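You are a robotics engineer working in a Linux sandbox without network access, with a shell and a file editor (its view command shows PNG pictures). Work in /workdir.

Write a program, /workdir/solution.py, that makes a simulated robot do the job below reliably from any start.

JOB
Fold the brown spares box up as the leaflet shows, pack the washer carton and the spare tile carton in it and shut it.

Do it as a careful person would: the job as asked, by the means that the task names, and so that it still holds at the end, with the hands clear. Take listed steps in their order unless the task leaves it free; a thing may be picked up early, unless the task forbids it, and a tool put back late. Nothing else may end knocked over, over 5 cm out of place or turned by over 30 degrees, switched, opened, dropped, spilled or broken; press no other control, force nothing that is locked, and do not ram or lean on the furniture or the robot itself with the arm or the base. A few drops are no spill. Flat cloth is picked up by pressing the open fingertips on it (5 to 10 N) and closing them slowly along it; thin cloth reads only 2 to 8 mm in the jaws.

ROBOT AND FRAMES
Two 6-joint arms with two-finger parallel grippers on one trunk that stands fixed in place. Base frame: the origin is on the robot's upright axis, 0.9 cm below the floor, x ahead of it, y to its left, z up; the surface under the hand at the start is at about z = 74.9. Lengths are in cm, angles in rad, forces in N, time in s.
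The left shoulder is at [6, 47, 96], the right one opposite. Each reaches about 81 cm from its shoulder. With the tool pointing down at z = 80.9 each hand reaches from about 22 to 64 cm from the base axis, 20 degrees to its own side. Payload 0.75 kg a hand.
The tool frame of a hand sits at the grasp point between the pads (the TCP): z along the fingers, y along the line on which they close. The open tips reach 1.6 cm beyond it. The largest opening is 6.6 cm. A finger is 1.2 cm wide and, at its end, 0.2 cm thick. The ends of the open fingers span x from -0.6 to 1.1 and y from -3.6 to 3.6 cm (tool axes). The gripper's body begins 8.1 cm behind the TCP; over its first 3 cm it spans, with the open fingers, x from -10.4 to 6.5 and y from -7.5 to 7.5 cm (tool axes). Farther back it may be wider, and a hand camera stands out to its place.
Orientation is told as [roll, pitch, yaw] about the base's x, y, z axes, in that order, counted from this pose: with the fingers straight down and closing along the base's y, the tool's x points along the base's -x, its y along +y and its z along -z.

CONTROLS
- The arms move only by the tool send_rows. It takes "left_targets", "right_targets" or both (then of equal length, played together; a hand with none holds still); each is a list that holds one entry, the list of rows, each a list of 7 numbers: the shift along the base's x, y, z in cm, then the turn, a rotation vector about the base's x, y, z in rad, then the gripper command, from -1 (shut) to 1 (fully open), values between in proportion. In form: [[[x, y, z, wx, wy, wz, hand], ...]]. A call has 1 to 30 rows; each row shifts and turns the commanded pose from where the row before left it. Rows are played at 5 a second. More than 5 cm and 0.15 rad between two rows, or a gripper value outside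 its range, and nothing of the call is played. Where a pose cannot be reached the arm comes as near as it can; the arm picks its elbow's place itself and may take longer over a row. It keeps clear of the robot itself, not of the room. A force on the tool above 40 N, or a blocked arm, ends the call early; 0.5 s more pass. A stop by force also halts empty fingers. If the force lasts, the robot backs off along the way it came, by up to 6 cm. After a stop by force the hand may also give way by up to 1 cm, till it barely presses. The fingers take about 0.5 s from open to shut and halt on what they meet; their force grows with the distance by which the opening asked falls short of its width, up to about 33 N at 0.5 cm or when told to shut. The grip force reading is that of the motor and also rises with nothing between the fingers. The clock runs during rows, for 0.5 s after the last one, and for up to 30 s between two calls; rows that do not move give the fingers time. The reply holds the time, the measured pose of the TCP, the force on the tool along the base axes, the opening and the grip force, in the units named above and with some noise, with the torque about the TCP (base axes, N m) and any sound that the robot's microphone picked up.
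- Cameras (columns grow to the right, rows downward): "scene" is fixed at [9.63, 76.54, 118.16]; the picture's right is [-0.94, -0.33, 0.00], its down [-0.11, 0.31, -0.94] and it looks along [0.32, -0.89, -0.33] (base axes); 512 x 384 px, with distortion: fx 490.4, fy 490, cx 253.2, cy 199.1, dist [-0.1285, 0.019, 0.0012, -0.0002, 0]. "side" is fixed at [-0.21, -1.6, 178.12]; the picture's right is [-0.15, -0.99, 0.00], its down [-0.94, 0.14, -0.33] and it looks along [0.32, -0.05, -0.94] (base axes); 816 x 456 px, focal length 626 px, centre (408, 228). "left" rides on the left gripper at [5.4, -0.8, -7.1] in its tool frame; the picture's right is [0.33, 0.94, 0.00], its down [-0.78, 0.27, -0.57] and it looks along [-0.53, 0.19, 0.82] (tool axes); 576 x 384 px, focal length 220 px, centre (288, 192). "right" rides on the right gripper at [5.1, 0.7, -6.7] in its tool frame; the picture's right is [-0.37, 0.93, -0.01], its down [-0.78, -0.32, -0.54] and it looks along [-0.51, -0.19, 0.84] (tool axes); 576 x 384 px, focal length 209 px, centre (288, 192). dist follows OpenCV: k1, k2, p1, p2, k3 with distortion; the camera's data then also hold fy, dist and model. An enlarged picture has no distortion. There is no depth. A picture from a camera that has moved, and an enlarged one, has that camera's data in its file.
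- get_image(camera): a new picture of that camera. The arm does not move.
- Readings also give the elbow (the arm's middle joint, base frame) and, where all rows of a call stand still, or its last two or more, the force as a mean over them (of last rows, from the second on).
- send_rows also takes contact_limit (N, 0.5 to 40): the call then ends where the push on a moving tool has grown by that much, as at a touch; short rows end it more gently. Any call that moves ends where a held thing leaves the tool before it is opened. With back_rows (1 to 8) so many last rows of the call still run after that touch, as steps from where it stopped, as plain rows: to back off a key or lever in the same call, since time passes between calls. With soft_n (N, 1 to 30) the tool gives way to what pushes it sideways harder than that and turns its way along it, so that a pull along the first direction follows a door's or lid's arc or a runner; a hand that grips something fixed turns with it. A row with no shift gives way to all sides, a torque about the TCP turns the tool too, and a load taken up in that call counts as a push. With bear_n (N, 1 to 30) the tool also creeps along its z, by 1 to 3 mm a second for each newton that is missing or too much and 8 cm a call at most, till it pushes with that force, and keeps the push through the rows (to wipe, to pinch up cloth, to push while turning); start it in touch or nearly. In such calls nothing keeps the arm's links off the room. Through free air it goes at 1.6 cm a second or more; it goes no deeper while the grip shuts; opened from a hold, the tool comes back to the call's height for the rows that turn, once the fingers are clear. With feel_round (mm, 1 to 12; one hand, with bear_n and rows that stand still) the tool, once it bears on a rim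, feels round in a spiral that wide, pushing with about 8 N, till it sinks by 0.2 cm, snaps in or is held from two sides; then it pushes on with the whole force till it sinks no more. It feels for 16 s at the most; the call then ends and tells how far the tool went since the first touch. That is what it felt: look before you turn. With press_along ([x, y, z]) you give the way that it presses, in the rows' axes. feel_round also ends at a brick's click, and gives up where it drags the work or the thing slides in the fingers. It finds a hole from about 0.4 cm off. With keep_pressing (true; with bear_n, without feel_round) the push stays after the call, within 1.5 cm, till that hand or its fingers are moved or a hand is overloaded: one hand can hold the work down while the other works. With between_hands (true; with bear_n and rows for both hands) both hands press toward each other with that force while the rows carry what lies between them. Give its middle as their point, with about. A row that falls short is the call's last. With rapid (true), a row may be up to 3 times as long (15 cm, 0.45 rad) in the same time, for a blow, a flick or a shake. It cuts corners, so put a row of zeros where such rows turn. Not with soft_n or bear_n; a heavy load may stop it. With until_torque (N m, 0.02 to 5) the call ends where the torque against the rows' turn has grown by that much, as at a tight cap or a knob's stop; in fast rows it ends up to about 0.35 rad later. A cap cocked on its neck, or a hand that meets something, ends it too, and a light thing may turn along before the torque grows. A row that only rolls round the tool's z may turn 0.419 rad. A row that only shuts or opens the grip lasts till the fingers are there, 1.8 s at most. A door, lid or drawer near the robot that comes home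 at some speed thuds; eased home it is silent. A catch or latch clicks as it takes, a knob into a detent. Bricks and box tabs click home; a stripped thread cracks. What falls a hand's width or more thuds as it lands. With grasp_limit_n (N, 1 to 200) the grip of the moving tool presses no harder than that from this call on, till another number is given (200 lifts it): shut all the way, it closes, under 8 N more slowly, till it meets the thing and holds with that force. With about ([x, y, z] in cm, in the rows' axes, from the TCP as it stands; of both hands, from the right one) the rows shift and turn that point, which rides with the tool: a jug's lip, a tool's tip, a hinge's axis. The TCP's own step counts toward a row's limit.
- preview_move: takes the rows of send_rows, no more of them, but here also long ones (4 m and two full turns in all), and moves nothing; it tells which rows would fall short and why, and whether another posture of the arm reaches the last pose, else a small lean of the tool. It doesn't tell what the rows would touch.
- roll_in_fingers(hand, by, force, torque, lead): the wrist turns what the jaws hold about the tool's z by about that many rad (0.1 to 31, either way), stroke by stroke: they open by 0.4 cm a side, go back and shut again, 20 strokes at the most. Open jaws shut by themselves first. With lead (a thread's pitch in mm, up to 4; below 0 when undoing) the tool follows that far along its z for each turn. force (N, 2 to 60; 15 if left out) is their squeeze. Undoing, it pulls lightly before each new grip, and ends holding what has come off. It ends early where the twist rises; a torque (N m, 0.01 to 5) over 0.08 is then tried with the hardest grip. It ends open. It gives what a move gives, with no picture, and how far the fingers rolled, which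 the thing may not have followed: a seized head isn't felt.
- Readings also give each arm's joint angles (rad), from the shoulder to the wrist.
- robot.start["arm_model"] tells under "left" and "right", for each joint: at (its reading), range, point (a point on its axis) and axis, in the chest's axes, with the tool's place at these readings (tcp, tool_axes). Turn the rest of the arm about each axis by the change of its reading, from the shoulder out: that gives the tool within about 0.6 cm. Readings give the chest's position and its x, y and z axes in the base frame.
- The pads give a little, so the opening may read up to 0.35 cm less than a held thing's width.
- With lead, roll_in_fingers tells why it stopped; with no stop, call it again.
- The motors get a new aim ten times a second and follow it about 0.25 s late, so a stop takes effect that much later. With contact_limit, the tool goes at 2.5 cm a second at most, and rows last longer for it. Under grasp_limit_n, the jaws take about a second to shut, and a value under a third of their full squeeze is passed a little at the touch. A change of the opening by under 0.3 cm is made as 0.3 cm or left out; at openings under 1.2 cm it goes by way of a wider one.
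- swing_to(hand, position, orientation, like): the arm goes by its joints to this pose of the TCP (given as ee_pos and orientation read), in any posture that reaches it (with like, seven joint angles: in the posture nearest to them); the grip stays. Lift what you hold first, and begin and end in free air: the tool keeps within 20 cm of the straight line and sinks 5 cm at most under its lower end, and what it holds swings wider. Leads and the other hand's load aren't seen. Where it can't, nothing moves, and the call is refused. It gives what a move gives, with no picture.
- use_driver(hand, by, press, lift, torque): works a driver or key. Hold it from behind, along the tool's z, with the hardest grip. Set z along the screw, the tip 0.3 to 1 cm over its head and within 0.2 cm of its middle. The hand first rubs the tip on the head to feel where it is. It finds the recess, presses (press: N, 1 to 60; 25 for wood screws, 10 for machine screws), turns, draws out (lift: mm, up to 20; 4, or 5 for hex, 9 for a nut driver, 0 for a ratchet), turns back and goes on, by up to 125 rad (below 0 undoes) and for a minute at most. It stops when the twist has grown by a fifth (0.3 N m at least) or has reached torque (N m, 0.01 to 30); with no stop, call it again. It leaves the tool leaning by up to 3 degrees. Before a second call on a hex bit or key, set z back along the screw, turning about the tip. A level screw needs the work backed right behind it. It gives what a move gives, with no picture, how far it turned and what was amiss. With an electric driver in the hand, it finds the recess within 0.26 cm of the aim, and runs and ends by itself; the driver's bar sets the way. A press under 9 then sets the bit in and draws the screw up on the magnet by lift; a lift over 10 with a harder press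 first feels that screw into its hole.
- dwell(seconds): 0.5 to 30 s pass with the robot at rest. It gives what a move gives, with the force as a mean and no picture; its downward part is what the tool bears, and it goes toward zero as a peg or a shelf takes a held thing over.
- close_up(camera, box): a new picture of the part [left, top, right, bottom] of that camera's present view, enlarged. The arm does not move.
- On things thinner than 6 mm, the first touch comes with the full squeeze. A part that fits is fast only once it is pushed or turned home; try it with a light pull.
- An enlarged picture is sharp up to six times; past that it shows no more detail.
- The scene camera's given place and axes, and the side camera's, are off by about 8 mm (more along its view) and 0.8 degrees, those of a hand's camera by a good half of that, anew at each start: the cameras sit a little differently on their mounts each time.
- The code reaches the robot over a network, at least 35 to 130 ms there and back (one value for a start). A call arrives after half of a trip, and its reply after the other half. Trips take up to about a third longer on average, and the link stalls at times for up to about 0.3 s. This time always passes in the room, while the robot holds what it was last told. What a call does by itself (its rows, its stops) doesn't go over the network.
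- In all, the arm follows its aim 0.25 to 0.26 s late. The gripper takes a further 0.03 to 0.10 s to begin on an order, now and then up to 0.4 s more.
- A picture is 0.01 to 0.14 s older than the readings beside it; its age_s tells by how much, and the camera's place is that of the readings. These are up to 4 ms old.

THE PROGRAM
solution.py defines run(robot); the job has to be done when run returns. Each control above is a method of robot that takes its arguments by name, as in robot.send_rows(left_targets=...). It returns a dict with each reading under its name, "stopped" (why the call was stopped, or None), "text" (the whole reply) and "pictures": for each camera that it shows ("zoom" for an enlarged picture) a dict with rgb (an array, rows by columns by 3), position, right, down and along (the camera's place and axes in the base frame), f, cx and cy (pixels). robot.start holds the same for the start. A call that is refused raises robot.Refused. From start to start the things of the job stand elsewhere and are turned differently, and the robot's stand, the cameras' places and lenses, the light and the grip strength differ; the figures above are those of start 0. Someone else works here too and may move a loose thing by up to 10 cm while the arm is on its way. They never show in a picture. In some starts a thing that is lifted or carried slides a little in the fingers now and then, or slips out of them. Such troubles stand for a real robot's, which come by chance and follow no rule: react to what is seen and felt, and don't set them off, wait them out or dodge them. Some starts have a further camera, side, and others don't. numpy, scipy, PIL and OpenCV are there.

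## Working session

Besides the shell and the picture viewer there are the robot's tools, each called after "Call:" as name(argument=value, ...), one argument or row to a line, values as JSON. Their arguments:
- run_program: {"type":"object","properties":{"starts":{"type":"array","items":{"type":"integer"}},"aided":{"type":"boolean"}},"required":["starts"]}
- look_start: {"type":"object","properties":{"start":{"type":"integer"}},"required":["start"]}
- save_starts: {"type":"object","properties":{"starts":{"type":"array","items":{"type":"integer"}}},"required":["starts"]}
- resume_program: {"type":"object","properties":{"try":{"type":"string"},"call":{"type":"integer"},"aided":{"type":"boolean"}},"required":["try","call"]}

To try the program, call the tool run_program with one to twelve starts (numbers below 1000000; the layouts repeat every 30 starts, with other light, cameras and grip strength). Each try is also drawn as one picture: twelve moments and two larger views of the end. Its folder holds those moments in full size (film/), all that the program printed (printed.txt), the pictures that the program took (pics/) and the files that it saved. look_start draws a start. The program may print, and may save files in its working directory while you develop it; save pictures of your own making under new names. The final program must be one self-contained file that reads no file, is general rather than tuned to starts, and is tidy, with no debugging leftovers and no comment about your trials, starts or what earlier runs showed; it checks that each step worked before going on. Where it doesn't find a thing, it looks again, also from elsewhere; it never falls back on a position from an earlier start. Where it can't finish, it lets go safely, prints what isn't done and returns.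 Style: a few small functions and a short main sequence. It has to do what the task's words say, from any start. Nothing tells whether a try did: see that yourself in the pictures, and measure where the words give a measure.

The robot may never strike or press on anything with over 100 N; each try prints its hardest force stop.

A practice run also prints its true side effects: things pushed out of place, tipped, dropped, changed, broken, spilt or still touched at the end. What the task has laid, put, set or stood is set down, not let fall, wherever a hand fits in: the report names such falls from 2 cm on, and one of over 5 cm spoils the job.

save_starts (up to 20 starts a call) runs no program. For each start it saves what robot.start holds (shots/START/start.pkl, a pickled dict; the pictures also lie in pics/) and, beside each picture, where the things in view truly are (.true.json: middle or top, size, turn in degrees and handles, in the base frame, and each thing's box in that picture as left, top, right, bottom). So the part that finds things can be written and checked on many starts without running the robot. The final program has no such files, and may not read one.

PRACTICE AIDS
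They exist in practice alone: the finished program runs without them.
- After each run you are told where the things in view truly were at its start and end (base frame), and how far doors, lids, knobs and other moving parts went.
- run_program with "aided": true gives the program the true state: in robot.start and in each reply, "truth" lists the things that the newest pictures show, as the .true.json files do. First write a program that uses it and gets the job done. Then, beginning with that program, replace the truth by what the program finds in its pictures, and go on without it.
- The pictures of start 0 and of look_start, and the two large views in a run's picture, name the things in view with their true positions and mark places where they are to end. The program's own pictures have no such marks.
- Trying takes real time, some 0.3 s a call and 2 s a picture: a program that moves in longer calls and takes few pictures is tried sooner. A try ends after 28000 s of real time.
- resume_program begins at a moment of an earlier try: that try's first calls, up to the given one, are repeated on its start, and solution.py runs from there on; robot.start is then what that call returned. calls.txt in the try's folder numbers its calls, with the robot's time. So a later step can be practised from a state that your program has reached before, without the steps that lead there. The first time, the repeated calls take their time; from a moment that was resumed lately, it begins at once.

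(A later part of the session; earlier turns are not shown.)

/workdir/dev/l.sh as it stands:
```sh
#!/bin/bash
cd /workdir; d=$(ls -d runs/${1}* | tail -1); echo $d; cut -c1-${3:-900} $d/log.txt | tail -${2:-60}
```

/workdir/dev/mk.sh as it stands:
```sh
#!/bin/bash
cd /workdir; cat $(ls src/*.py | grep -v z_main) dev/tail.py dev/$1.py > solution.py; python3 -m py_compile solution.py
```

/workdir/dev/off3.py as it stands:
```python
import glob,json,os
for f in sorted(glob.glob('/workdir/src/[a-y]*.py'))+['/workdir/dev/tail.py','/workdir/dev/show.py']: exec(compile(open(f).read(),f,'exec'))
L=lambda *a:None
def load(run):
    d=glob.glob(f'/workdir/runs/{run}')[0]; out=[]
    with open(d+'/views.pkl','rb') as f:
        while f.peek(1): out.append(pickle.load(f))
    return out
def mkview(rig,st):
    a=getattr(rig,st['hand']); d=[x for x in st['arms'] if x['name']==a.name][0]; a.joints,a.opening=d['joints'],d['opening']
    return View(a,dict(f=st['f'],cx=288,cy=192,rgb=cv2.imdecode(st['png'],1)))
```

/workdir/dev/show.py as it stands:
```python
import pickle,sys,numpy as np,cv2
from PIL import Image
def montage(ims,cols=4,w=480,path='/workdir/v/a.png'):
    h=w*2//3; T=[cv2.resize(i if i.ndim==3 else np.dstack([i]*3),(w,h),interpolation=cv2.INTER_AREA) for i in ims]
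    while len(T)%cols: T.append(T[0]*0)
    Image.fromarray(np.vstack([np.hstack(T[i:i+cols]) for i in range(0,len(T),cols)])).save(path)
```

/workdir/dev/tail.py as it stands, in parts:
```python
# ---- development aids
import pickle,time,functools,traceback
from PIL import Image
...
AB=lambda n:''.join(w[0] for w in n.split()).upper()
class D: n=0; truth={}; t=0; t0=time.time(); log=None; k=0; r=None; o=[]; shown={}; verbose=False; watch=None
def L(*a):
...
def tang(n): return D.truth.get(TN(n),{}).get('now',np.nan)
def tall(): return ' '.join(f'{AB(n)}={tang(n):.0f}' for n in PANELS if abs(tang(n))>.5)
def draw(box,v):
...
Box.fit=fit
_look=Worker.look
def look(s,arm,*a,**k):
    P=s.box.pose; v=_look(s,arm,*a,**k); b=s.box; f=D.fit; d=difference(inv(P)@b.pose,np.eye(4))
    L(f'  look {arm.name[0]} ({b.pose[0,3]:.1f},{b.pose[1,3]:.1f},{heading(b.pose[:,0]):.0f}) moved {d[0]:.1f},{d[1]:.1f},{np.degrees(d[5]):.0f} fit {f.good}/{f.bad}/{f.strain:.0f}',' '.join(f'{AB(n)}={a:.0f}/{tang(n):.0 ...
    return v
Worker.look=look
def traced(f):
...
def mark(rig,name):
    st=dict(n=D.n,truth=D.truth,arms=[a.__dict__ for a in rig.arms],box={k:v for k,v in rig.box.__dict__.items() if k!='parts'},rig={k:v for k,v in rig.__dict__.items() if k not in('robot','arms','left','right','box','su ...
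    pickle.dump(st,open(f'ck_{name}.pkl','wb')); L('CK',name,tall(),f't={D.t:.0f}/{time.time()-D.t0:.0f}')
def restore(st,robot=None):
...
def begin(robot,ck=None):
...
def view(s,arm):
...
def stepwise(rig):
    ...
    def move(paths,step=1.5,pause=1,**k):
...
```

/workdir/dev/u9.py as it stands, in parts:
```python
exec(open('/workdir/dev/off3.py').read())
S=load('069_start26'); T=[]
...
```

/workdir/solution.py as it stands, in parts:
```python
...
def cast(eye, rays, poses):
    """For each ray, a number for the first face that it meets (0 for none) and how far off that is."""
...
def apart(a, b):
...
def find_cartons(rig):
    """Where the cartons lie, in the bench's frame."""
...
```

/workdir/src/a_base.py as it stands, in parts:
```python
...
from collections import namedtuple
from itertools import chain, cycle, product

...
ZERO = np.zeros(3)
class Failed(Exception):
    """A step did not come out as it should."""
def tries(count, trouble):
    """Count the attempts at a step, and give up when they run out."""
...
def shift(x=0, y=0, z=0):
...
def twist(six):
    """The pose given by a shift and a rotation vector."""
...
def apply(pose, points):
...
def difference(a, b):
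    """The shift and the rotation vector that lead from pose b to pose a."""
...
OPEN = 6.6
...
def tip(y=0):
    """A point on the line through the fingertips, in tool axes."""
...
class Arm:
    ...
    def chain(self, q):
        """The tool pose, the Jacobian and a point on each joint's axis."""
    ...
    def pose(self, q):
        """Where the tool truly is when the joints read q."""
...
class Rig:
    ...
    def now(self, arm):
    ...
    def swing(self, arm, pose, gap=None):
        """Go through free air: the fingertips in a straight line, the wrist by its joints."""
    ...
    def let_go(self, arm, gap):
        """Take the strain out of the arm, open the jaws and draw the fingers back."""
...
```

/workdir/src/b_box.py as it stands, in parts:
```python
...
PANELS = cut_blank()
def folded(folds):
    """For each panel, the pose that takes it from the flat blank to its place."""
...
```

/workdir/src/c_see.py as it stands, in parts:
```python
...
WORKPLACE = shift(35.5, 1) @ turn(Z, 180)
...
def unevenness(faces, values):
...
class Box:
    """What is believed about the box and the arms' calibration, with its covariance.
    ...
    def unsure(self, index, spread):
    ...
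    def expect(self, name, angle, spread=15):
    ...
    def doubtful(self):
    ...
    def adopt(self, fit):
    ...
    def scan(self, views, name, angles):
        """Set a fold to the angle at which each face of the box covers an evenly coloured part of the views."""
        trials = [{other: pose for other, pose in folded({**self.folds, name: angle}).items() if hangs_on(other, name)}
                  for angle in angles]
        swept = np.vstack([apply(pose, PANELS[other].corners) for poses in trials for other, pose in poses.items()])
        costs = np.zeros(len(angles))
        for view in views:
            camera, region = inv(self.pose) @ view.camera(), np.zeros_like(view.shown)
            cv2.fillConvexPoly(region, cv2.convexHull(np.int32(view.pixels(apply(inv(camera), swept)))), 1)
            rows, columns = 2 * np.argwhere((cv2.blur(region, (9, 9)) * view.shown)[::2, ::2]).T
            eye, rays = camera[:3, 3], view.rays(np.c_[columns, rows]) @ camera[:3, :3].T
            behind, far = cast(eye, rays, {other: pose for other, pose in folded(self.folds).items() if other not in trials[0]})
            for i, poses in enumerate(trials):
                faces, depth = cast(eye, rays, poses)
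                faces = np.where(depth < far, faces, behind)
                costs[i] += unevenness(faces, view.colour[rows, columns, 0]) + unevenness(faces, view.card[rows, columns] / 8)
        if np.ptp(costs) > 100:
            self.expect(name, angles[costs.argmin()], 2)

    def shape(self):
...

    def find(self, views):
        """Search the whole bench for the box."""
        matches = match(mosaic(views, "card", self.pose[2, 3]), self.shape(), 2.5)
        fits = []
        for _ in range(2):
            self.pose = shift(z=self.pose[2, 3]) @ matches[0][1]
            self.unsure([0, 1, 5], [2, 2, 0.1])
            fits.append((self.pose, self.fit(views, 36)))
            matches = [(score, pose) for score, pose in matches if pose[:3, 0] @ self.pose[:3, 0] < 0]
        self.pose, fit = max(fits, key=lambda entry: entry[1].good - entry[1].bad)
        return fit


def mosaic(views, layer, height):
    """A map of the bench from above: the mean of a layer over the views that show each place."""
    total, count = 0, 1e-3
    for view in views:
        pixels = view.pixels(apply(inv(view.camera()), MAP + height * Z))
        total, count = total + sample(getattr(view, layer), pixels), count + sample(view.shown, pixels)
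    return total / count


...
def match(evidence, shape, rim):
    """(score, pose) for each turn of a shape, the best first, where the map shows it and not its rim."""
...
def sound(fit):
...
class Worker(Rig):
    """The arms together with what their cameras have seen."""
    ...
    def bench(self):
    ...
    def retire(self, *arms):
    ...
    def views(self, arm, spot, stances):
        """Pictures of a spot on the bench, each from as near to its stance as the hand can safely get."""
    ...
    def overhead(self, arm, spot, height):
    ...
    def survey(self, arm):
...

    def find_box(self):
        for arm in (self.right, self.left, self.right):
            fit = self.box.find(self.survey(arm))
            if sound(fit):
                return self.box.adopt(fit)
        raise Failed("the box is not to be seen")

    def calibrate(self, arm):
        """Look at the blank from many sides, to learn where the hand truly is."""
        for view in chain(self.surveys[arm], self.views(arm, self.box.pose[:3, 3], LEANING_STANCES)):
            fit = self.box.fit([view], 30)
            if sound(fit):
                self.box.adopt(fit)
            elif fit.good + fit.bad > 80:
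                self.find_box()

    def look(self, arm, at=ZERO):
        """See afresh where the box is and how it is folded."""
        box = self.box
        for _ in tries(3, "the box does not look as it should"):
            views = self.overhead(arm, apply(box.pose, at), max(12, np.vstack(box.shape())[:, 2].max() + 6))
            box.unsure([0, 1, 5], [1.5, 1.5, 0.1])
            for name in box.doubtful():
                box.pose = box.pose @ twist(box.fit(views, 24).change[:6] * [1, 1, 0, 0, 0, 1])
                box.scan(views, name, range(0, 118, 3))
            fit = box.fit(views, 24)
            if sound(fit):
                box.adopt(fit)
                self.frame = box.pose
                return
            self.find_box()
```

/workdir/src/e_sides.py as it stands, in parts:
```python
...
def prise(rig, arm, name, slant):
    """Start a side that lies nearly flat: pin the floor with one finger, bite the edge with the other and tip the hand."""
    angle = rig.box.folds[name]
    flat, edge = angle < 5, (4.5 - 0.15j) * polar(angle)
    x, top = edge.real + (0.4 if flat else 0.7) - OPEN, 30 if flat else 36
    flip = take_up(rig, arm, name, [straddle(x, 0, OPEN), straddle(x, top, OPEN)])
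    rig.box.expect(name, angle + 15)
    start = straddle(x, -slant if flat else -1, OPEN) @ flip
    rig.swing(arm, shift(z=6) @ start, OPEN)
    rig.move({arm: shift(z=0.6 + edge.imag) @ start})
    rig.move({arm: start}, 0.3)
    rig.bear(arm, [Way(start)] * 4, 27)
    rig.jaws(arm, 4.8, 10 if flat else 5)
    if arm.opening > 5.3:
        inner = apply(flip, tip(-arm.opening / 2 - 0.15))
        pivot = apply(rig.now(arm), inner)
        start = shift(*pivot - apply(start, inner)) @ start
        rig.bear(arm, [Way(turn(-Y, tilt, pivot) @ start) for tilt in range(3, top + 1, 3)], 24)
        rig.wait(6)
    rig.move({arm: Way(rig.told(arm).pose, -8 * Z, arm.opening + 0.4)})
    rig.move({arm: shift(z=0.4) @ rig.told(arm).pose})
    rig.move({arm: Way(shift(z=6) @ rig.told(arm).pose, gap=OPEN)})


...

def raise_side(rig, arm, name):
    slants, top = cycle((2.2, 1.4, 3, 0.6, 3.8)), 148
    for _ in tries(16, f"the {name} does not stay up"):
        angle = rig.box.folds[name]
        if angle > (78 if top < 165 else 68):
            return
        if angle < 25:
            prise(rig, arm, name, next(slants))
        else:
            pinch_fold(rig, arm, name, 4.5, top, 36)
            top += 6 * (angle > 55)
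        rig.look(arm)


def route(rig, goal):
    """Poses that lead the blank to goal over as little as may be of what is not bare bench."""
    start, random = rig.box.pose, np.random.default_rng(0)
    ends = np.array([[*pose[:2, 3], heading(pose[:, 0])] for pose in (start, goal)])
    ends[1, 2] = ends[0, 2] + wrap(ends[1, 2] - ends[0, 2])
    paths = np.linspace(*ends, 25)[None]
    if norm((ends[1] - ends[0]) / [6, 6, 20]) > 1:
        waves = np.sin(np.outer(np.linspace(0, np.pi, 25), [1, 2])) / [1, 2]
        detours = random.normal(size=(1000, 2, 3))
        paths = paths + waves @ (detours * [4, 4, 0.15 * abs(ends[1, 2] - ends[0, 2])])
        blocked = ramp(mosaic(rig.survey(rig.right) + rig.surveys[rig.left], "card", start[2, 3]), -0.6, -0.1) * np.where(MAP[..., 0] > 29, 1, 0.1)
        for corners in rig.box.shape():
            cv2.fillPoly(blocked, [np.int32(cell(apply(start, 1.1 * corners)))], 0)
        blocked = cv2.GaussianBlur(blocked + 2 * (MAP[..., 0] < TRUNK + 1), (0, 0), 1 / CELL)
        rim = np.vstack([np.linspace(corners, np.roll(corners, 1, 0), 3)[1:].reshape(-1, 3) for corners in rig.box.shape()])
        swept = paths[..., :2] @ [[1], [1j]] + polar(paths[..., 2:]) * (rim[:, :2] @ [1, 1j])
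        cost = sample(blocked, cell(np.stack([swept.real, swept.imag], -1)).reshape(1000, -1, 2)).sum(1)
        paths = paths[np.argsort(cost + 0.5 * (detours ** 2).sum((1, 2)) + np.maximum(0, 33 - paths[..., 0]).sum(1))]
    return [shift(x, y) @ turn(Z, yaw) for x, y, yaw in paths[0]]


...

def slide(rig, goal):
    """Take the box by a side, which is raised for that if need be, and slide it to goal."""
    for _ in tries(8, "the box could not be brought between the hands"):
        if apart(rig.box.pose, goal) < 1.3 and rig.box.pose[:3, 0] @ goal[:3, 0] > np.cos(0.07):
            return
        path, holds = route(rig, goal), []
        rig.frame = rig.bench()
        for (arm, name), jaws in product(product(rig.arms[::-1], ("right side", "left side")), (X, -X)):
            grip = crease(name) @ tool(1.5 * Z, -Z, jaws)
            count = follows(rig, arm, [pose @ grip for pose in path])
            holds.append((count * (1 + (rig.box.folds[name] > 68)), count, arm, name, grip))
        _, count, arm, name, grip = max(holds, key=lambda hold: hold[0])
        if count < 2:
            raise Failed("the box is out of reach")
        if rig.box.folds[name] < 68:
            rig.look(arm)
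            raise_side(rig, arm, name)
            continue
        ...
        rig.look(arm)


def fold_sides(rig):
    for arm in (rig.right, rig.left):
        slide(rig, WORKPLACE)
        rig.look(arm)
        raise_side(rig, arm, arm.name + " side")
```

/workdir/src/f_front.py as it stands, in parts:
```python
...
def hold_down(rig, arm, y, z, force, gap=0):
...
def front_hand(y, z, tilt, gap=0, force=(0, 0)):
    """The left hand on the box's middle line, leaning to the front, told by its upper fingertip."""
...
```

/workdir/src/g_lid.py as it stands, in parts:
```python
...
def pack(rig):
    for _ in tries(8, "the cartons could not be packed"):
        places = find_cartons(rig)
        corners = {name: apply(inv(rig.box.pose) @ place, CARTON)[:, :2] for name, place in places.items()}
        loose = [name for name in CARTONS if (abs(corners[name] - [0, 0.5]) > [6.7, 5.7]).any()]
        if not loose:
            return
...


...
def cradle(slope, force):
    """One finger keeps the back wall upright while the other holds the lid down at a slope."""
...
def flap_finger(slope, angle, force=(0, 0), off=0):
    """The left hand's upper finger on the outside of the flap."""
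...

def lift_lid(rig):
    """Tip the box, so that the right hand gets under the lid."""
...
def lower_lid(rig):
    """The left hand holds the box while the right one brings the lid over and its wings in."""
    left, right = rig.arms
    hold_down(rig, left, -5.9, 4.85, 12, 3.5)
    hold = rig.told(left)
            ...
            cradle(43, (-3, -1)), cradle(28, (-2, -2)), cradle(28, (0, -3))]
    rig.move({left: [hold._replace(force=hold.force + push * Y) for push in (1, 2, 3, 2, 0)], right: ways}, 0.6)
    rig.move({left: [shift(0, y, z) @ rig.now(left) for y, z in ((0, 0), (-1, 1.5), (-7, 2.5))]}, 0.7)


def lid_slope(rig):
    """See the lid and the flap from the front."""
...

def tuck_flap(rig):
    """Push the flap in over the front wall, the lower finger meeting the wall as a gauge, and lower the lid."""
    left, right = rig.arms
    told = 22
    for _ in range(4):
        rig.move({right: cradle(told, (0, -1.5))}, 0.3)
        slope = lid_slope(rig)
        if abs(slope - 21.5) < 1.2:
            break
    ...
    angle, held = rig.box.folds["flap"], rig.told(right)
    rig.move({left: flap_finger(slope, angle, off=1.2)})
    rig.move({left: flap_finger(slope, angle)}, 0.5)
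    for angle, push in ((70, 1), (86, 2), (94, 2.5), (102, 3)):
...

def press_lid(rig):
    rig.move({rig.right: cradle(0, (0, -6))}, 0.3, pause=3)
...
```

Call:
resume_program(
  try="068_start26",
  call=783,
  aided=true,
)

```text
start 26: the program ran to its end; ended at 2015 s after 33 calls; force stops 0; side effects: spares box lid is still touched; picture: runs/070_start26/film.png
truly, at the start (base frame, cm): brown spares box middle [37.5, -24.6, 73.8], turned -77.0 degrees; washer carton middle [39.3, -1.4, 74.6], turned -31.0 degrees; brown spares box inside top [37.7, -24.6, 73.9], turned -77.0 degrees; spare tile carton middle [48.2, 0.8, 74.6], turned 145.0 degrees; brown spares box right front ear middle [30.7, -36.3, 73.8], turned to -0.0 degrees (shut 90.0, open 0.0); brown spares box front wall middle [28.8, -26.6, 73.8], turned to -0.0 degrees (shut 90.0, open 0.0); brown spares box wall top middle [26.3, -27.2, 73.8], turned to -0.0 degrees (shut 90.0, open 0.0); brown spares box inner wall middle [23.8, -27.7, 73.8], turned to -0.0 degrees (shut 90.0, open 0.0); brown spares box right side middle [39.7, -34.3, 73.8], turned to -0.0 degrees (shut 90.0, open 0.0); valve housing middle [45.5, -42.5, 77.0], turned -41.0 degrees; yellow float middle [36.7, -47.7, 75.2], turned -35.0 degrees; brown spares box left front ear middle [26.4, -17.0, 73.8], turned to -0.0 degrees (shut 90.0, open 0.0); brown spares box right back ear middle [48.3, -32.3, 73.8], turned to 0.0 degrees (shut 90.0, open 0.0); brown spares box left side middle [35.3, -15.0, 73.8], turned to -0.0 degrees (shut 90.0, open 0.0); brown spares box back wall middle [46.2, -22.7, 73.8], turned to -0.0 degrees (shut 90.0, open 0.0); brown spares box left back ear middle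 [44.0, -13.0, 73.8], turned to 0.0 degrees (shut 90.0, open 0.0)
truly, at the end (base frame, cm): brown spares box middle [35.0, 4.8, 73.8], turned -179.0 degrees; washer carton middle [38.2, 4.1, 74.9], turned -91.0 degrees; brown spares box inside top [35.0, 4.6, 73.9], turned -179.0 degrees; spare tile carton middle [32.1, 4.1, 74.9], turned 90.0 degrees; brown spares box lid middle [35.0, 3.4, 81.5], turned to 57.9 degrees (shut 90.0, open 0.0); brown spares box back wall middle [35.1, -1.9, 76.0], turned to 90.5 degrees (shut 90.0, open 0.0); brown spares box left back ear middle [40.2, -1.5, 76.1], turned to 90.0 degrees (shut 90.0, open 0.0); brown spares box right back ear middle [29.9, -1.6, 76.1], turned to 90.0 degrees (shut 90.0, open 0.0); brown spares box lid flap middle [35.0, 10.3, 84.0], turned to 56.8 degrees (shut 90.0, open 0.0); brown spares box wall top middle [35.0, 11.1, 78.3], turned to 86.6 degrees (shut 90.0, open 0.0); brown spares box left lid wing middle [42.2, 4.6, 80.2], turned to 92.5 degrees (shut 90.0, open 0.0); brown spares box right lid wing middle [28.0, 4.5, 80.2], turned to 94.5 degrees (shut 90.0, open 0.0); brown spares box front wall middle [35.0, 11.5, 76.0], turned to 89.3 degrees (shut 90.0, open 0.0); brown spares box inner wall middle [35.0, 10.7, 76.1], turned to 92.4 degrees (shut 90.0, open 0.0); brown spares box left side middle [42.7, 4.9, 76.0], turned to 89.1 degrees (shut 90.0, open 0.0); brown spares box right side middle [27.3, 4.7, 76.0], turned to 89.1 degrees (shut 90.0, open 0.0)
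truly, parts that move: brown spares box right front ear turns from 90 (shut) to 0 (open) degrees: -0 at the start, -0 to 89.9 on the way, 89.9 at the end; brown spares box front wall turns from 90 (shut) to 0 (open) degrees: -0 at the start, -0 to 90.6 on the way, 89.3 at the end; brown spares box wall top turns from 90 (shut) to 0 (open) degrees: -0 at the start, -0 to 86.6 on the way, 86.6 at the end; brown spares box inner wall turns from 90 (shut) to 0 (open) degrees: -0 at the start, -0 to 97.2 on the way, 92.4 at the end; brown spares box right side turns from 90 (shut) to 0 (open) degrees: -0 at the start, -0 to 89.1 on the way, 89.1 at the end; brown spares box left front ear turns from 90 (shut) to 0 (open) degrees: -0 at the start, -0 to 90.1 on the way, 89.6 at the end; brown spares box right back ear turns from 90 (shut) to 0 (open) degrees: 0 at the start, 0 to 90.1 on the way, 90 at the end; brown spares box left side turns from 90 (shut) to 0 (open) degrees: -0 at the start, -0 to 89.1 on the way, 89.1 at the end
FAILED
```

```bash
cd /workdir && dev/l.sh 0 15 300
```

```text
runs/070_start26
803 CK lifted FW=89 WT=83 IW=96 BW=43 L=-1 F=59 RS=89 LS=89 LFE=90 LBE=85 RW=94 LW=92 t=1987/48
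803 lower_lid t=1987/48
806     [35.   4.8] -179.0 BW=43 L=-1 F=59 LW=92 RW=94 l[ 0.2 -6.1  5.3][ 0.2 -0.2 -0.5][ 1. -2.  3.]
807     [35.   4.8] -179.0 BW=43 L=-1 F=59 LW=92 RW=94 l[ 0.2 -5.9  5.3][ 0.2 -0.   0. ][ 4. -6.  9.]
808     [35.   4.8] -179.0 BW=43 L=-1 F=60 LW=92 RW=94 l[ 0.2 -5.9  5.3][0.2 0.  0. ][ 0. -3. 20.]
809     [35.   4.8] -179.0 BW=74 L=1 F=58 LW=92 RW=94 l[ 0.2 -5.9  5.2][ 0.2  0.  -0. ][ 0. -3. 20.] r[-0.2 10.   7. ][-0.2  0.   0. ][3. 3. 1.]
810     [35.   4.8] -179.0 BW=91 L=23 F=nan LW=92 RW=94 l[ 0.2 -5.9  5.2][ 0.2 -0.  -0. ][ 0. -3. 18.] r[-0.5  7.2  5.7][-0.5  0.2  0. ][2. 6. 3.]
811     [35.   4.8] -179.0 BW=91 L=44 F=58 LW=92 RW=94 l[ 0.2 -5.9  5.2][ 0.2 -0.  -0. ][ 1. -3. 17.] r[-0.3  4.9  5.9][-0.3 -0.   0.1][3. 6. 1.]
812     [35.   4.8] -179.0 BW=91 L=58 F=58 LW=92 RW=94 l[ 0.2 -5.9  5.2][ 0.2 -0.  -0. ][ 2. -4. 18.] r[-0.3  4.5  5.4][-0.3  0.   0.2][1. 6. 2.]
813     [35.   4.8] -179.0 BW=91 L=58 F=58 LW=92 RW=94 l[ 0.2 -5.9  5.2][ 0.2 -0.  -0. ][ 2. -2. 20.] r[-0.3  4.5  5.4][-0.3 -0.   0.2][0. 2. 4.]
814     [35.   4.8] -179.0 BW=91 L=58 F=57 LW=92 RW=94 l[ 0.2 -5.9  5.3][ 0. -0.  0.][-1.  0.  4.]
815     [35.   4.8] -179.0 BW=90 L=58 F=57 LW=92 RW=94 l[ 0.5 -7.   6.4][ 0.4 -0.1 -0.3][-3.  2. -3.]
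816     [35.   4.8] -179.0 BW=90 L=58 F=57 LW=92 RW=94 l[  0.4 -13.    7.5][ 0.2 -0.1 -0.2][-3.  2. -2.]
816 mark:1358 < go:1387 < run:1374 AttributeError("Can't get local object 'stepwise.<locals>.move'")
816 END FW=89 WT=87 IW=92 BW=90 L=58 F=57 RS=89 LS=89 RBE=90 LBE=90 RW=94 LW=92 t=2015/85
```

```bash
cd /workdir && sed -i "s/'box','surveys')/'box','surveys','move')/" dev/tail.py && python3 - <<'E'
s=open('src/c_see.py').read()
a=s.index('    def look(')
s=s[:a]+'''    def look(self, arm, at=ZERO):
        """See afresh where the box is and how it is folded."""
        for _ in tries(3, "the box does not look as it should"):
            height = max(12, np.vstack(self.box.shape())[:, 2].max() + 6)
            if self.box.study(self.overhead(arm, apply(self.box.pose, at), height)):
                break
            self.find_box()
        self.frame = self.box.pose
'''
a=s.index('    def find_box('); b=s.index('    def calibrate')
s=s[:a]+'''    def find_box(self):
        for arm in (self.right, self.left, self.right):
            if self.box.find(self.survey(arm)):
                return
        raise Failed("the box is not to be seen")

'''+s[b:]
a=s.index('    def find(self'); b=s.index('def mosaic')
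s=s[:a]+'''    def study(self, views, reach=24):
        """Bring the belief in line with the views, and tell whether they bear it out."""
        self.unsure([0, 1, 5], [2, 2, 0.1])
        for name in self.doubtful() * 2:
            self.pose = self.pose @ twist(self.fit(views, reach).change[:6] * [1, 1, 0, 0, 0, 1])
            self.scan(views, name, np.arange(0, 118, 3))
            self.scan(views, name, self.folds[name] + np.linspace(-2, 2, 9))
        fit = self.fit(views, reach)
        if sound(fit):
            self.adopt(fit)
        return sound(fit)

    def find(self, views):
        """Search the whole bench for the box, either way round."""
        matches, fits = match(mosaic(views, "card", self.pose[2, 3]), self.shape(), 2.5), []
        for _ in range(2):
            self.pose = shift(z=self.pose[2, 3]) @ matches[0][1]
            self.unsure([0, 1, 5], [2, 2, 0.1])
            fits.append((self.pose, self.fit(views, 36)))
            matches = [(score, pose) for score, pose in matches if pose[:3, 0] @ self.pose[:3, 0] < 0]
        self.pose = max(fits, key=lambda entry: entry[1].good - entry[1].bad)[0]
        return self.study(views, 36)


'''+s[b:]
open('src/c_see.py','w').write(s)

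s=open('src/g_lid.py').read()
a=s.index('def lid_slope'); b=s.index('def tuck_flap')
s=s[:a]+s[b:]
s=s.replace('''def lift_lid(rig):''','''def peek(rig):
    """Look at the box from the front while the right hand keeps its hold, and give the lid's slope."""
    for back in tries(3, "the box is not to be seen from the front"):
        rig.swing(rig.left, shift(5) @ front_hand(-13 - 2 * back, 10 + 2 * back, 50).pose, OPEN)
        if rig.box.study([rig.view(rig.left)]):
            rig.frame = rig.box.pose
            return 180 - rig.box.folds["back wall"] - rig.box.folds["lid"]


def lift_lid(rig):''')
s=s.replace('''    hold_down(rig, left, -5.9,''','''    peek(rig)
    hold_down(rig, left, -5.95,''')
s=s.replace('''    rig.move({left: [shift(0, y, z) @ rig.now(left)''','''    rig.box.expect("back wall", 90.5, 0.5)
    rig.box.expect("lid", 58)
    rig.move({left: [shift(0, y, z) @ rig.now(left)''')
s=s.replace('''    told = 22
''','''    if peek(rig) > 38:
        raise Failed("the lid has not come down")
    told = 21
''').replace("        slope = lid_slope(rig)\n",'''        rig.box.expect("lid", 68)
        slope = peek(rig)
''')
s=s.replace('''    rig.move({left: flap_finger(slope, angle, off=1.2)})
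''','''    rig.swing(left, flap_finger(slope, angle, off=1.5).pose, 2.75)
''')
open('src/g_lid.py','w').write(s)

s=open('dev/tail.py').read()
s=s.replace("_look=Worker.look\ndef look(s,arm,*a,**k):\n    P=s.box.pose; v=_look(s,arm,*a,**k); b=s.box;","_study=Box.study\ndef look(b,views,*a,**k):\n    P=b.pose; v=_study(b,views,*a,**k); arm=views[0].arm;").replace("Worker.look=look","Box.study=look")
open('dev/tail.py','w').write(s)
E
cat > dev/g5.py <<'E'
def go(robot):
    rig=begin(robot,'070_start26/ck_lifted'); lower_lid(rig); mark(rig,'low'); stepwise(rig)
    tuck_flap(rig); rig.box.expect('lid',85); rig.box.expect('flap',90); rig.box.expect('back wall',88,2); peek(rig); mark(rig,'tucked'); press_lid(rig)
    for n,a in (('back wall',87.5),('lid',92.5),('flap',86)): rig.box.expect(n,a,2)
    rig.retire(rig.right); rig.box.expect('lid',92); peek(rig); mark(rig,'shut')
E
dev/mk.sh g5
```

```text
(no output)
```

Call:
resume_program(
  try="070_start26",
  call=803,
  aided=true,
)

```text
start 26: the program ran to its end; ended at 2067 s after 41 calls; force stops 0; side effects: none; picture: runs/071_start26/film.png
truly, at the start (base frame, cm): brown spares box middle [37.5, -24.6, 73.8], turned -77.0 degrees; washer carton middle [39.3, -1.4, 74.6], turned -31.0 degrees; brown spares box inside top [37.7, -24.6, 73.9], turned -77.0 degrees; spare tile carton middle [48.2, 0.8, 74.6], turned 145.0 degrees; brown spares box right front ear middle [30.7, -36.3, 73.8], turned to -0.0 degrees (shut 90.0, open 0.0); brown spares box front wall middle [28.8, -26.6, 73.8], turned to -0.0 degrees (shut 90.0, open 0.0); brown spares box wall top middle [26.3, -27.2, 73.8], turned to -0.0 degrees (shut 90.0, open 0.0); brown spares box inner wall middle [23.8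, -27.7, 73.8], turned to -0.0 degrees (shut 90.0, open 0.0); brown spares box right side middle [39.7, -34.3, 73.8], turned to -0.0 degrees (shut 90.0, open 0.0); valve housing middle [45.5, -42.5, 77.0], turned -41.0 degrees; yellow float middle [36.7, -47.7, 75.2], turned -35.0 degrees; brown spares box left front ear middle [26.4, -17.0, 73.8], turned to -0.0 degrees (shut 90.0, open 0.0); brown spares box right back ear middle [48.3, -32.3, 73.8], turned to 0.0 degrees (shut 90.0, open 0.0); brown spares box left side middle [35.3, -15.0, 73.8], turned to -0.0 degrees (shut 90.0, open 0.0); brown spares box back wall middle [46.2, -22.7, 73.8], turned to -0.0 degrees (shut 90.0, open 0.0); brown spares box left back ear middle [44.0, -13.0, 73.8], turned to 0.0 degrees (shut 90.0, open 0.0)
truly, at the end (base frame, cm): spare tile carton middle [32.1, 4.1, 74.9], turned 90.0 degrees; brown spares box wall top middle [35.0, 11.2, 78.3], turned to 84.0 degrees (shut 90.0, open 0.0); brown spares box front wall middle [35.0, 11.5, 76.0], turned to 89.4 degrees (shut 90.0, open 0.0); brown spares box inner wall middle [35.0, 10.8, 76.1], turned to 95.0 degrees (shut 90.0, open 0.0); brown spares box lid flap middle [35.0, 10.4, 76.3], turned to 86.2 degrees (shut 90.0, open 0.0); brown spares box right side middle [27.3, 4.8, 76.0], turned to 89.2 degrees (shut 90.0, open 0.0); brown spares box lid middle [35.0, 4.1, 78.2], turned to 93.4 degrees (shut 90.0, open 0.0); brown spares box right lid wing middle [27.9, 4.3, 76.5], turned to 93.9 degrees (shut 90.0, open 0.0); brown spares box left lid wing middle [42.2, 4.5, 76.5], turned to 92.0 degrees (shut 90.0, open 0.0); brown spares box left side middle [42.7, 4.9, 76.0], turned to 89.2 degrees (shut 90.0, open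 0.0); brown spares box right back ear middle [29.9, -1.5, 76.1], turned to 89.5 degrees (shut 90.0, open 0.0); brown spares box back wall middle [35.1, -1.9, 76.0], turned to 87.3 degrees (shut 90.0, open 0.0); brown spares box left back ear middle [40.2, -1.4, 76.1], turned to 89.5 degrees (shut 90.0, open 0.0); yellow float middle [36.7, -47.7, 75.2], turned -35.0 degrees; valve housing middle [45.5, -42.5, 77.0], turned -41.0 degrees; leaflet middle [63.8, 20.6, 86.9], turned -84.0 degrees
truly, parts that move: brown spares box right front ear turns from 90 (shut) to 0 (open) degrees: -0 at the start, -0 to -0 on the way, -0 at the end; brown spares box front wall turns from 90 (shut) to 0 (open) degrees: -0 at the start, -0 to 90.6 on the way, 89.4 at the end; brown spares box wall top turns from 90 (shut) to 0 (open) degrees: -0 at the start, -0 to 84 on the way, 84 at the end; brown spares box inner wall turns from 90 (shut) to 0 (open) degrees: -0 at the start, -0 to 97.2 on the way, 95 at the end; brown spares box right side turns from 90 (shut) to 0 (open) degrees: -0 at the start, -0 to 89.2 on the way, 89.2 at the end; brown spares box left front ear turns from 90 (shut) to 0 (open) degrees: -0 at the start, -0 to -0 on the way, -0 at the end; brown spares box right back ear turns from 90 (shut) to 0 (open) degrees: 0 at the start, 0 to 90 on the way, 89.5 at the end; brown spares box left side turns from 90 (shut) to 0 (open) degrees: -0 at the start, -0 to 89.2 on the way, 89.2 at the end
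```

```bash
cd /workdir && dev/l.sh 0 40 200; cat > dev/v.py <<'E'
exec(open('/workdir/dev/off3.py').read())
S=load(sys.argv[1]); T=[]; lo,hi=map(int,sys.argv[2:4])
for st in [s for s in S if lo<=s['n']<=hi]:
    rig=restore(st); v=mkview(rig,st); b=rig.box
    for n in PANELS:
        if tang(n)==tang(n): b.folds[n]=tang(n)
    a=draw(b,v) if len(sys.argv)<5 else v.rgb.astype(np.uint8); cv2.putText(a,str(st['n']),(4,24),0,.8,(255,255,0),2); T.append(a)
montage(T[:12],3 if len(T)<7 else 4,480 if len(T)<7 else 384)
E
python3 dev/v.py 071_start26 0 9999
```

```text
runs/071_start26
803 lower_lid t=0/45
806   look l (35.6,4.0,180) moved -0.1,-0.0,-0 fit 129/5/2 FW=91/89 WT=82/83 IW=97/96 BW=43/43 F=57/59 RS=90/89 LS=90/89 RFE=90/nan LFE=90/nan RBE=85/85 LBE=85/85 RW=96/94 LW=91/92
811 CK low FW=89 WT=84 IW=95 BW=90 L=58 F=58 RS=89 LS=89 RBE=90 LBE=90 RW=94 LW=92 t=2017/83
811 tuck_flap t=2017/83
813   look l (35.7,4.0,180) moved -0.0,-0.0,-0 fit 129/5/1 BW=91/90 L=58/58 RBE=85/90 LBE=85/90
814     [35.   4.9] -179.0 BW=91 L=65 F=58 LW=92 RW=94 r[-0.4  4.5  5. ][-0.4  0.1  0.1][2. 5. 2.]
816   look l (35.7,4.1,180) moved -0.0,-0.1,0 fit 106/7/1 L=65/65
817     [35.  5.] -179.0 BW=91 L=69 F=58 LW=92 RW=94 r[-0.4  4.5  4.8][-0.4  0.2  0. ][3. 4. 4.]
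819   look l (35.7,4.1,180) moved -0.0,-0.0,0 fit 101/6/1 L=69/69
820     [35.  5.] -179.0 BW=90 L=69 F=58 LW=92 RW=94 r[-0.3  4.4  4.8][-0.3  0.1 -0. ][-2. -3.  2.]
822   look l (35.7,4.2,180) moved 0.0,-0.1,-0 fit 100/6/1 
824     [35.  5.] -179.0 BW=90 L=70 F=64 LW=92 RW=94 l[ 0.  -8.2  5.7][ 0.  -0.  -0.3][ 3. -3.  2.]
825     [35.  5.] -179.0 BW=88 L=72 F=72 LW=92 RW=94 l[ 0.  -7.7  5.2][ 0.  -0.  -0.4][ 2. -3.  2.] r[-0.2  4.5  4.8][-0.2  0.2 -0.1][1. 0. 1.]
826     [35.  5.] -179.0 BW=86 L=75 F=81 LW=92 RW=94 l[ 0.  -7.1  4.9][ 0.  -0.  -0.2][ 2. -3.  2.] r[-0.1  4.4  4.9][-0.1 -0.  -0. ][-1.  1.  1.]
827     [35.  5.] -179.0 BW=85 L=76 F=92 LW=92 RW=94 l[ 0.2 -6.6  4.7][ 0.2  0.1 -0.3][ 3. -4.  3.] r[-0.1  4.4  4.8][-0.1  0.  -0. ][1. 3. 1.]
828     [35.  5.] -179.0 BW=85 L=76 F=98 LW=92 RW=94 l[ 0.1 -6.3  4.5][ 0.1  0.1 -0.3][ 2. -4.  3.] r[-0.1  4.4  4.8][-0.1  0.  -0. ][1. 4. 0.]
829     [35.   4.8] -180.0 BW=89 L=72 F=107 LW=92 RW=94 l[ 0.1 -6.   4.5][ 0.1  0.1 -0.2][ 2. -8.  4.] r[-0.1  4.3  4.9][-0.  -0.1 -0. ][-0.  6.  2.]
830     [34.9  4.7] -180.0 BW=90 L=73 F=109 LW=92 RW=94 l[ 0.2 -6.   3.9][ 0.2  0.1 -0.4][ 1. -7.  2.] r[0.  4.2 4.7][ 0. -0.  0.][5. 8. 4.]
831     [34.9  4.7] -180.0 BW=90 L=76 F=110 LW=92 RW=94 l[ 0.2 -6.   3.6][ 0.2  0.1 -0.4][ 1. -5.  3.] r[-0.   4.2  4.6][-0.  -0.   0.1][ 2. 10.  2.]
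832     [34.9  4.8] -180.0 BW=90 L=78 F=110 LW=92 RW=94 l[ 0.2 -6.   3.4][ 0.2  0.  -0.3][ 2. -5.  2.] r[-0.1  4.1  4.6][-0.1 -0.1  0.1][3. 8. 2.]
833     [35.   4.8] -179.0 BW=88 L=83 F=99 LW=92 RW=94 l[-0.1 -6.3  3.5][-0.1 -0.3 -0.4][-2. -0. -4.] r[-0.2  4.3  4.4][-0.2  0.1  0.1][3. 7. 5.]
834     [35.   4.8] -179.0 BW=88 L=84 F=93 LW=92 RW=94 l[ 0.1 -8.2  5.1][ 0.1  0.  -0.3][-2.  2. -4.]
836   look l (35.7,4.0,180) moved -0.0,0.2,-0 fit 117/8/2 BW=89/88 L=82/84 F=93/93
836 CK tucked FW=89 WT=84 IW=95 BW=88 L=84 F=93 RS=89 LS=89 RBE=89 LBE=89 RW=94 LW=92 t=2050/131
836 press_lid t=2050/131
837     [35.   4.8] -179.0 BW=87 L=93 F=86 LW=92 RW=94 r[-0.2  4.1  3.9][-0.2 -0.  -0.1][2. 3. 5.]
838     [35.   4.8] -179.0 BW=87 L=93 F=86 LW=92 RW=94 r[-0.4  4.1  4. ][-0.2 -0.   0.1][3. 3. 0.]
839     [35.   4.8] -179.0 BW=87 L=93 F=86 LW=92 RW=94 r[-0.4  4.1  4. ][-0.2 -0.   0.1][2. 4. 2.]
840     [35.   4.8] -179.0 BW=87 L=93 F=86 LW=92 RW=94 r[-0.4  5.3 10.8][-0.3 -0.1  0. ][-3. -6. -1.]
844   look l (35.7,3.9,180) moved 0.0,0.1,0 fit 98/48/0 L=52/93 F=86/86
844 CK shut FW=89 WT=84 IW=95 BW=87 L=93 F=86 RS=89 LS=89 RBE=90 LBE=90 RW=94 LW=92 t=2067/142
844 END FW=89 WT=84 IW=95 BW=87 L=93 F=86 RS=89 LS=89 RBE=90 LBE=90 RW=94 LW=92 t=2067/142
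```

View /workdir/v/a.png

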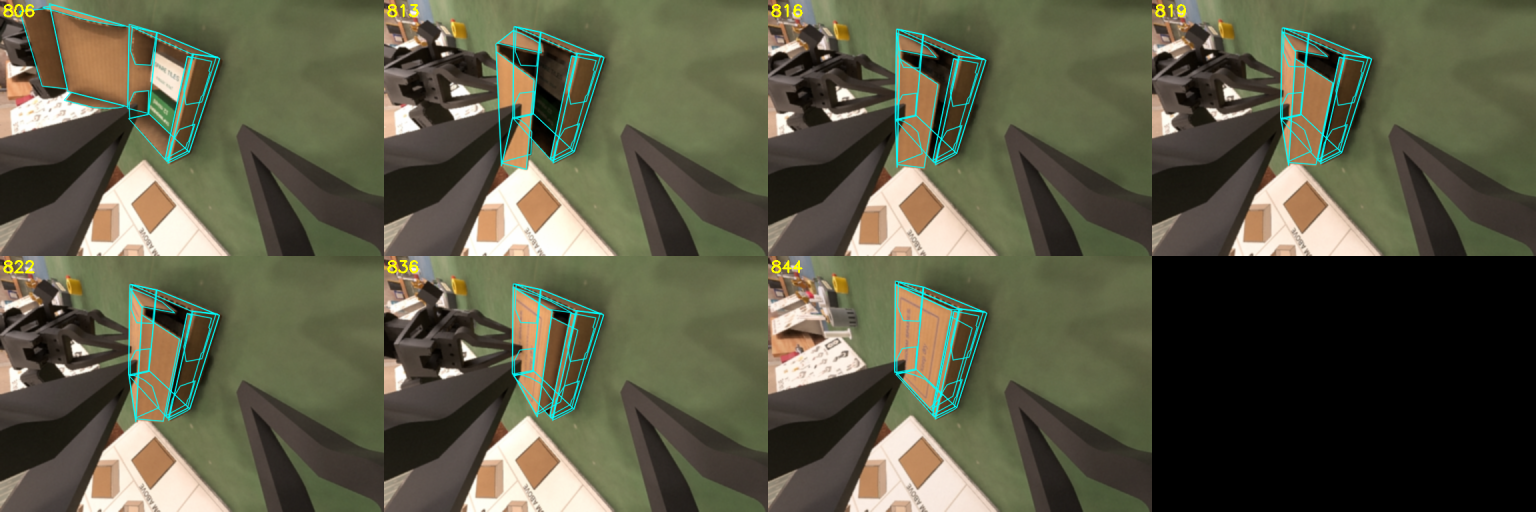

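```bash
cd /workdir && python3 - <<'E'
s=open('src/c_see.py').read()
s=s.replace('''                costs[i] += unevenness(faces, view.colour[rows, columns, 0]) + unevenness(faces, view.card[rows, columns] / 8)
''','''                costs[i] += unevenness(faces, shade) + unevenness(faces, card / 8) - 2 * np.minimum(card, 0) @ (faces > 0)
''').replace('''            behind, far = cast(''','''            shade, card = view.colour[rows, columns, 0], view.card[rows, columns]
            behind, far = cast(''')
s=s.replace('''    def calibrate(self, arm):''','''    def calibrate(self, arm, first=()):''').replace("chain(self.surveys[arm], self.views","chain(first, self.views")
s+='''
    def release(self):
        """Set down what is held and take both hands off the work."""
        self.frame = self.bench()
        for arm in self.arms:
            height = apply(self.now(arm), tip())[2]
            with suppress(Failed):
                if arm.opening > arm.gap + 2:
                    self.move({arm: shift(z=0.6 - height) @ self.now(arm)}, 0.5, contact_limit=8)
            with suppress(Failed):
                if height < 19:
                    self.let_go(arm, min(OPEN, arm.opening + 2))
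        if self.box.folds["back wall"] > 25:
            for name in ("back wall", "lid"):
                self.box.expect(name, 0.7 * self.box.folds[name])


def get_bearings(rig):
    rig.retire(*rig.arms)
    rig.find_box()
    rig.calibrate(rig.right)
    rig.calibrate(rig.left, rig.survey(rig.left))
'''
open('src/c_see.py','w').write(s)
s=open('src/a_base.py').read()
s=s.replace("from itertools","from contextlib import suppress\nfrom itertools")
open('src/a_base.py','w').write(s)

s=open('src/e_sides.py').read()
s=s.replace('''        angle = rig.box.folds[name]
        if angle > (78''','''        rig.look(arm)
        angle = rig.box.folds[name]
        if angle > (78''').replace('''            top += 6 * (angle > 55)
        rig.look(arm)
''','''            top += 6 * (angle > 55)
''').replace('''            rig.look(arm)
            raise_side(rig, arm, name)''','''            raise_side(rig, arm, name)''')
s=s.replace("def route(rig, goal):",'def route(rig):').replace("lead the blank to goal over","lead the blank to the workplace over").replace("for pose in (start, goal)","for pose in (start, WORKPLACE)")
s=s.replace("def slide(rig, goal):","def slide(rig):").replace("slide it to goal.","slide it to the workplace.").replace("apart(rig.box.pose, goal) < 1.3 and rig.box.pose[:3, 0] @ goal[:3, 0]","apart(rig.box.pose, WORKPLACE) < 1.3 and rig.box.pose[:3, 0] @ WORKPLACE[:3, 0]").replace("route(rig, goal)","route(rig)")
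a=s.index('def fold_sides')
s=s[:a]+'''def fold_sides(rig):
    slide(rig)
    rig.calibrate(rig.left)
    for arm in rig.arms:
        if rig.box.folds[arm.name + " side"] < 74:
            raise_side(rig, arm, arm.name + " side")
'''
open('src/e_sides.py','w').write(s)
s=open('src/f_front.py').read()
s=s.replace("slide(rig, WORKPLACE)","slide(rig)")
open('src/f_front.py','w').write(s)

s=open('src/g_lid.py').read()
s=s.replace('''        places = find_cartons(rig)
        corners''','''        places = find_cartons(rig)
        if not rig.box.study(rig.surveys[rig.left]):
            rig.find_box()
        corners''')
s=s.replace('''def lift_lid(rig):''','''def come_near(rig, way):
    """Bring the right hand behind a way, unless it is near it already."""
    if norm(difference(rig.now(rig.right), way.pose)) > 10:
        rig.swing(rig.right, way.pose @ shift(z=-7), way.gap)


def lift_lid(rig):''')
s=s.replace('''    peek(rig)
    hold_down(rig, left, -5.95, 4.85, 12, 3.5)
    hold = rig.told(left)
''','').replace('''    rig.move({left: [hold._replace(force=hold.force + push * Y)''','''    come_near(rig, ways[0])
    peek(rig)
    hold_down(rig, left, -5.95, 4.85, 12, 3.5)
    hold = rig.told(left)
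    rig.move({left: [hold._replace(force=hold.force + push * Y)''')
s=s.replace('''    if peek(rig) > 38:
        raise Failed("the lid has not come down")
    told = 21''','''    told = 20''').replace('''(-7, 2.5))]}, 0.7)
''','''(-7, 2.5))]}, 0.7)
    if peek(rig) > 38:
        raise Failed("the lid has not come down")
''').replace("abs(slope - 21.5) < 1.2","abs(slope - 21.5) < 1.3")
a=s.index('def press_lid')
s=s[:a].rstrip('\n')+'''
    rig.box.expect("back wall", 88.5, 1)
    rig.box.expect("lid", 83, 2)
    rig.box.expect("flap", 90)
    peek(rig)


def press_lid(rig, slope):
    way = cradle(slope, (0, -6))
    come_near(rig, way)
    rig.move({rig.right: way}, 0.3, pause=3)
    rig.let_go(rig.right, way.gap)
    rig.box.expect("back wall", 87.5, 1)
    rig.box.expect("lid", 92)


def shut(rig):
    if rig.box.folds["back wall"] + rig.box.folds["lid"] < 105:
        lift_lid(rig)
    if rig.box.folds["back wall"] + rig.box.folds["lid"] < 168:
        lower_lid(rig)
        for _ in tries(4, "the flap does not go in"):
            tuck_flap(rig)
            if rig.box.folds["flap"] > 80:
                break
    for attempt in tries(3, "the lid does not stay shut"):
        press_lid(rig, -3 * attempt)
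        if peek(rig) < 2.5:
            break
    rig.retire(*rig.arms)
'''
open('src/g_lid.py','w').write(s)
open('src/z_main.py','w').write('''

# ---------------------------------------------------------------- the job

STEPS = [("finding the box", get_bearings), ("making room", clear_workplace), ("folding the sides up", fold_sides),
         ("folding the ears in", fold_ears), ("locking the front wall", fold_front),
         ("folding the back wall, wings and flap", fold_lid), ("packing the cartons", pack), ("shutting the lid", shut)]


def carry_out(rig, step):
    """Do a step; when it goes wrong, let go, look and start it again. Gives what went wrong last, or None."""
    for attempt in range(4):
        try:
            if attempt and step is not get_bearings:
                rig.look(rig.right)
            return step(rig)
        except (Failed, rig.robot.Refused) as error:
            trouble = str(error)
            rig.release()
    return trouble


def run(robot):
    rig = Worker(robot)
    for done, (_, step) in enumerate(STEPS):
        trouble = carry_out(rig, step)
        if trouble:
            print(f"Not done: {'; '.join(name for name, _ in STEPS[done:])} ({trouble}).")
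            return
    print("The box is folded, packed and shut.")
''')
open('dev/mk.sh','w').write('#!/bin/bash\ncd /workdir; cat src/*.py dev/tail.py dev/$1.py > solution.py; python3 -m py_compile solution.py\n')
s=open('dev/tail.py').read()
s+='''_release=Worker.release
def release(s):
    e=sys.exc_info()[1]; L('TROUBLE',' < '.join(x.name for x in traceback.extract_tb(e.__traceback__)[::-1] if len(x.name)>1),str(e)[:90],tall()); _release(s)
Worker.release=release
def steps(rig,first=0,last=8):
    for _,step in STEPS[first:last]:
        t=carry_out(rig,step); mark(rig,step.__name__)
        if t: return L('GAVE UP',t)
'''
s=s.replace("import pickle,","import sys,pickle,")
open('dev/tail.py','w').write(s)
E
echo "def go(robot): steps(begin(robot))" > dev/g1.py; dev/mk.sh g1
cat > dev/u9.py <<'E'
exec(open('/workdir/dev/off3.py').read())
for run,ns,k in (('071_start26',(813,816,836,844),1),('067_start26',(651,683),3),('068_start26',(693,735),3),('065_start26',(162,406,531,563),3)):
  S=load(run)
  for n in ns:
    ss=[s for s in S if s['n']<=n][-k:]; rig=restore(ss[-1]); V=[mkview(rig,s) for s in ss]; b=rig.box; d=b.doubtful(); t=time.time()
    print(n,b.study(V),*[f'{AB(x)}={b.folds[x]:.0f}/{tang(x):.0f}' for x in d],round(time.time()-t,1))
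E
python3 dev/u9.py
```

```text
813 True L=58/58 0.3
816 True L=65/65 0.3
836 True L=82/84 F=93/93 0.4
844 True L=95/93 0.3
651 True BW=6/10 F=24/1 RW=36/37 LW=20/0 3.2
683 True BW=6/7 F=51/57 2.3
693 True RW=95/95 0.5
735 True LW=90/93 0.5
162 True RS=14/14 0.6
406 True LS=37/35 0.7
531 True RBE=85/85 LBE=84/84 0.8
563 True RFE=93/84 LFE=85/83 RBE=85/85 1.2
```

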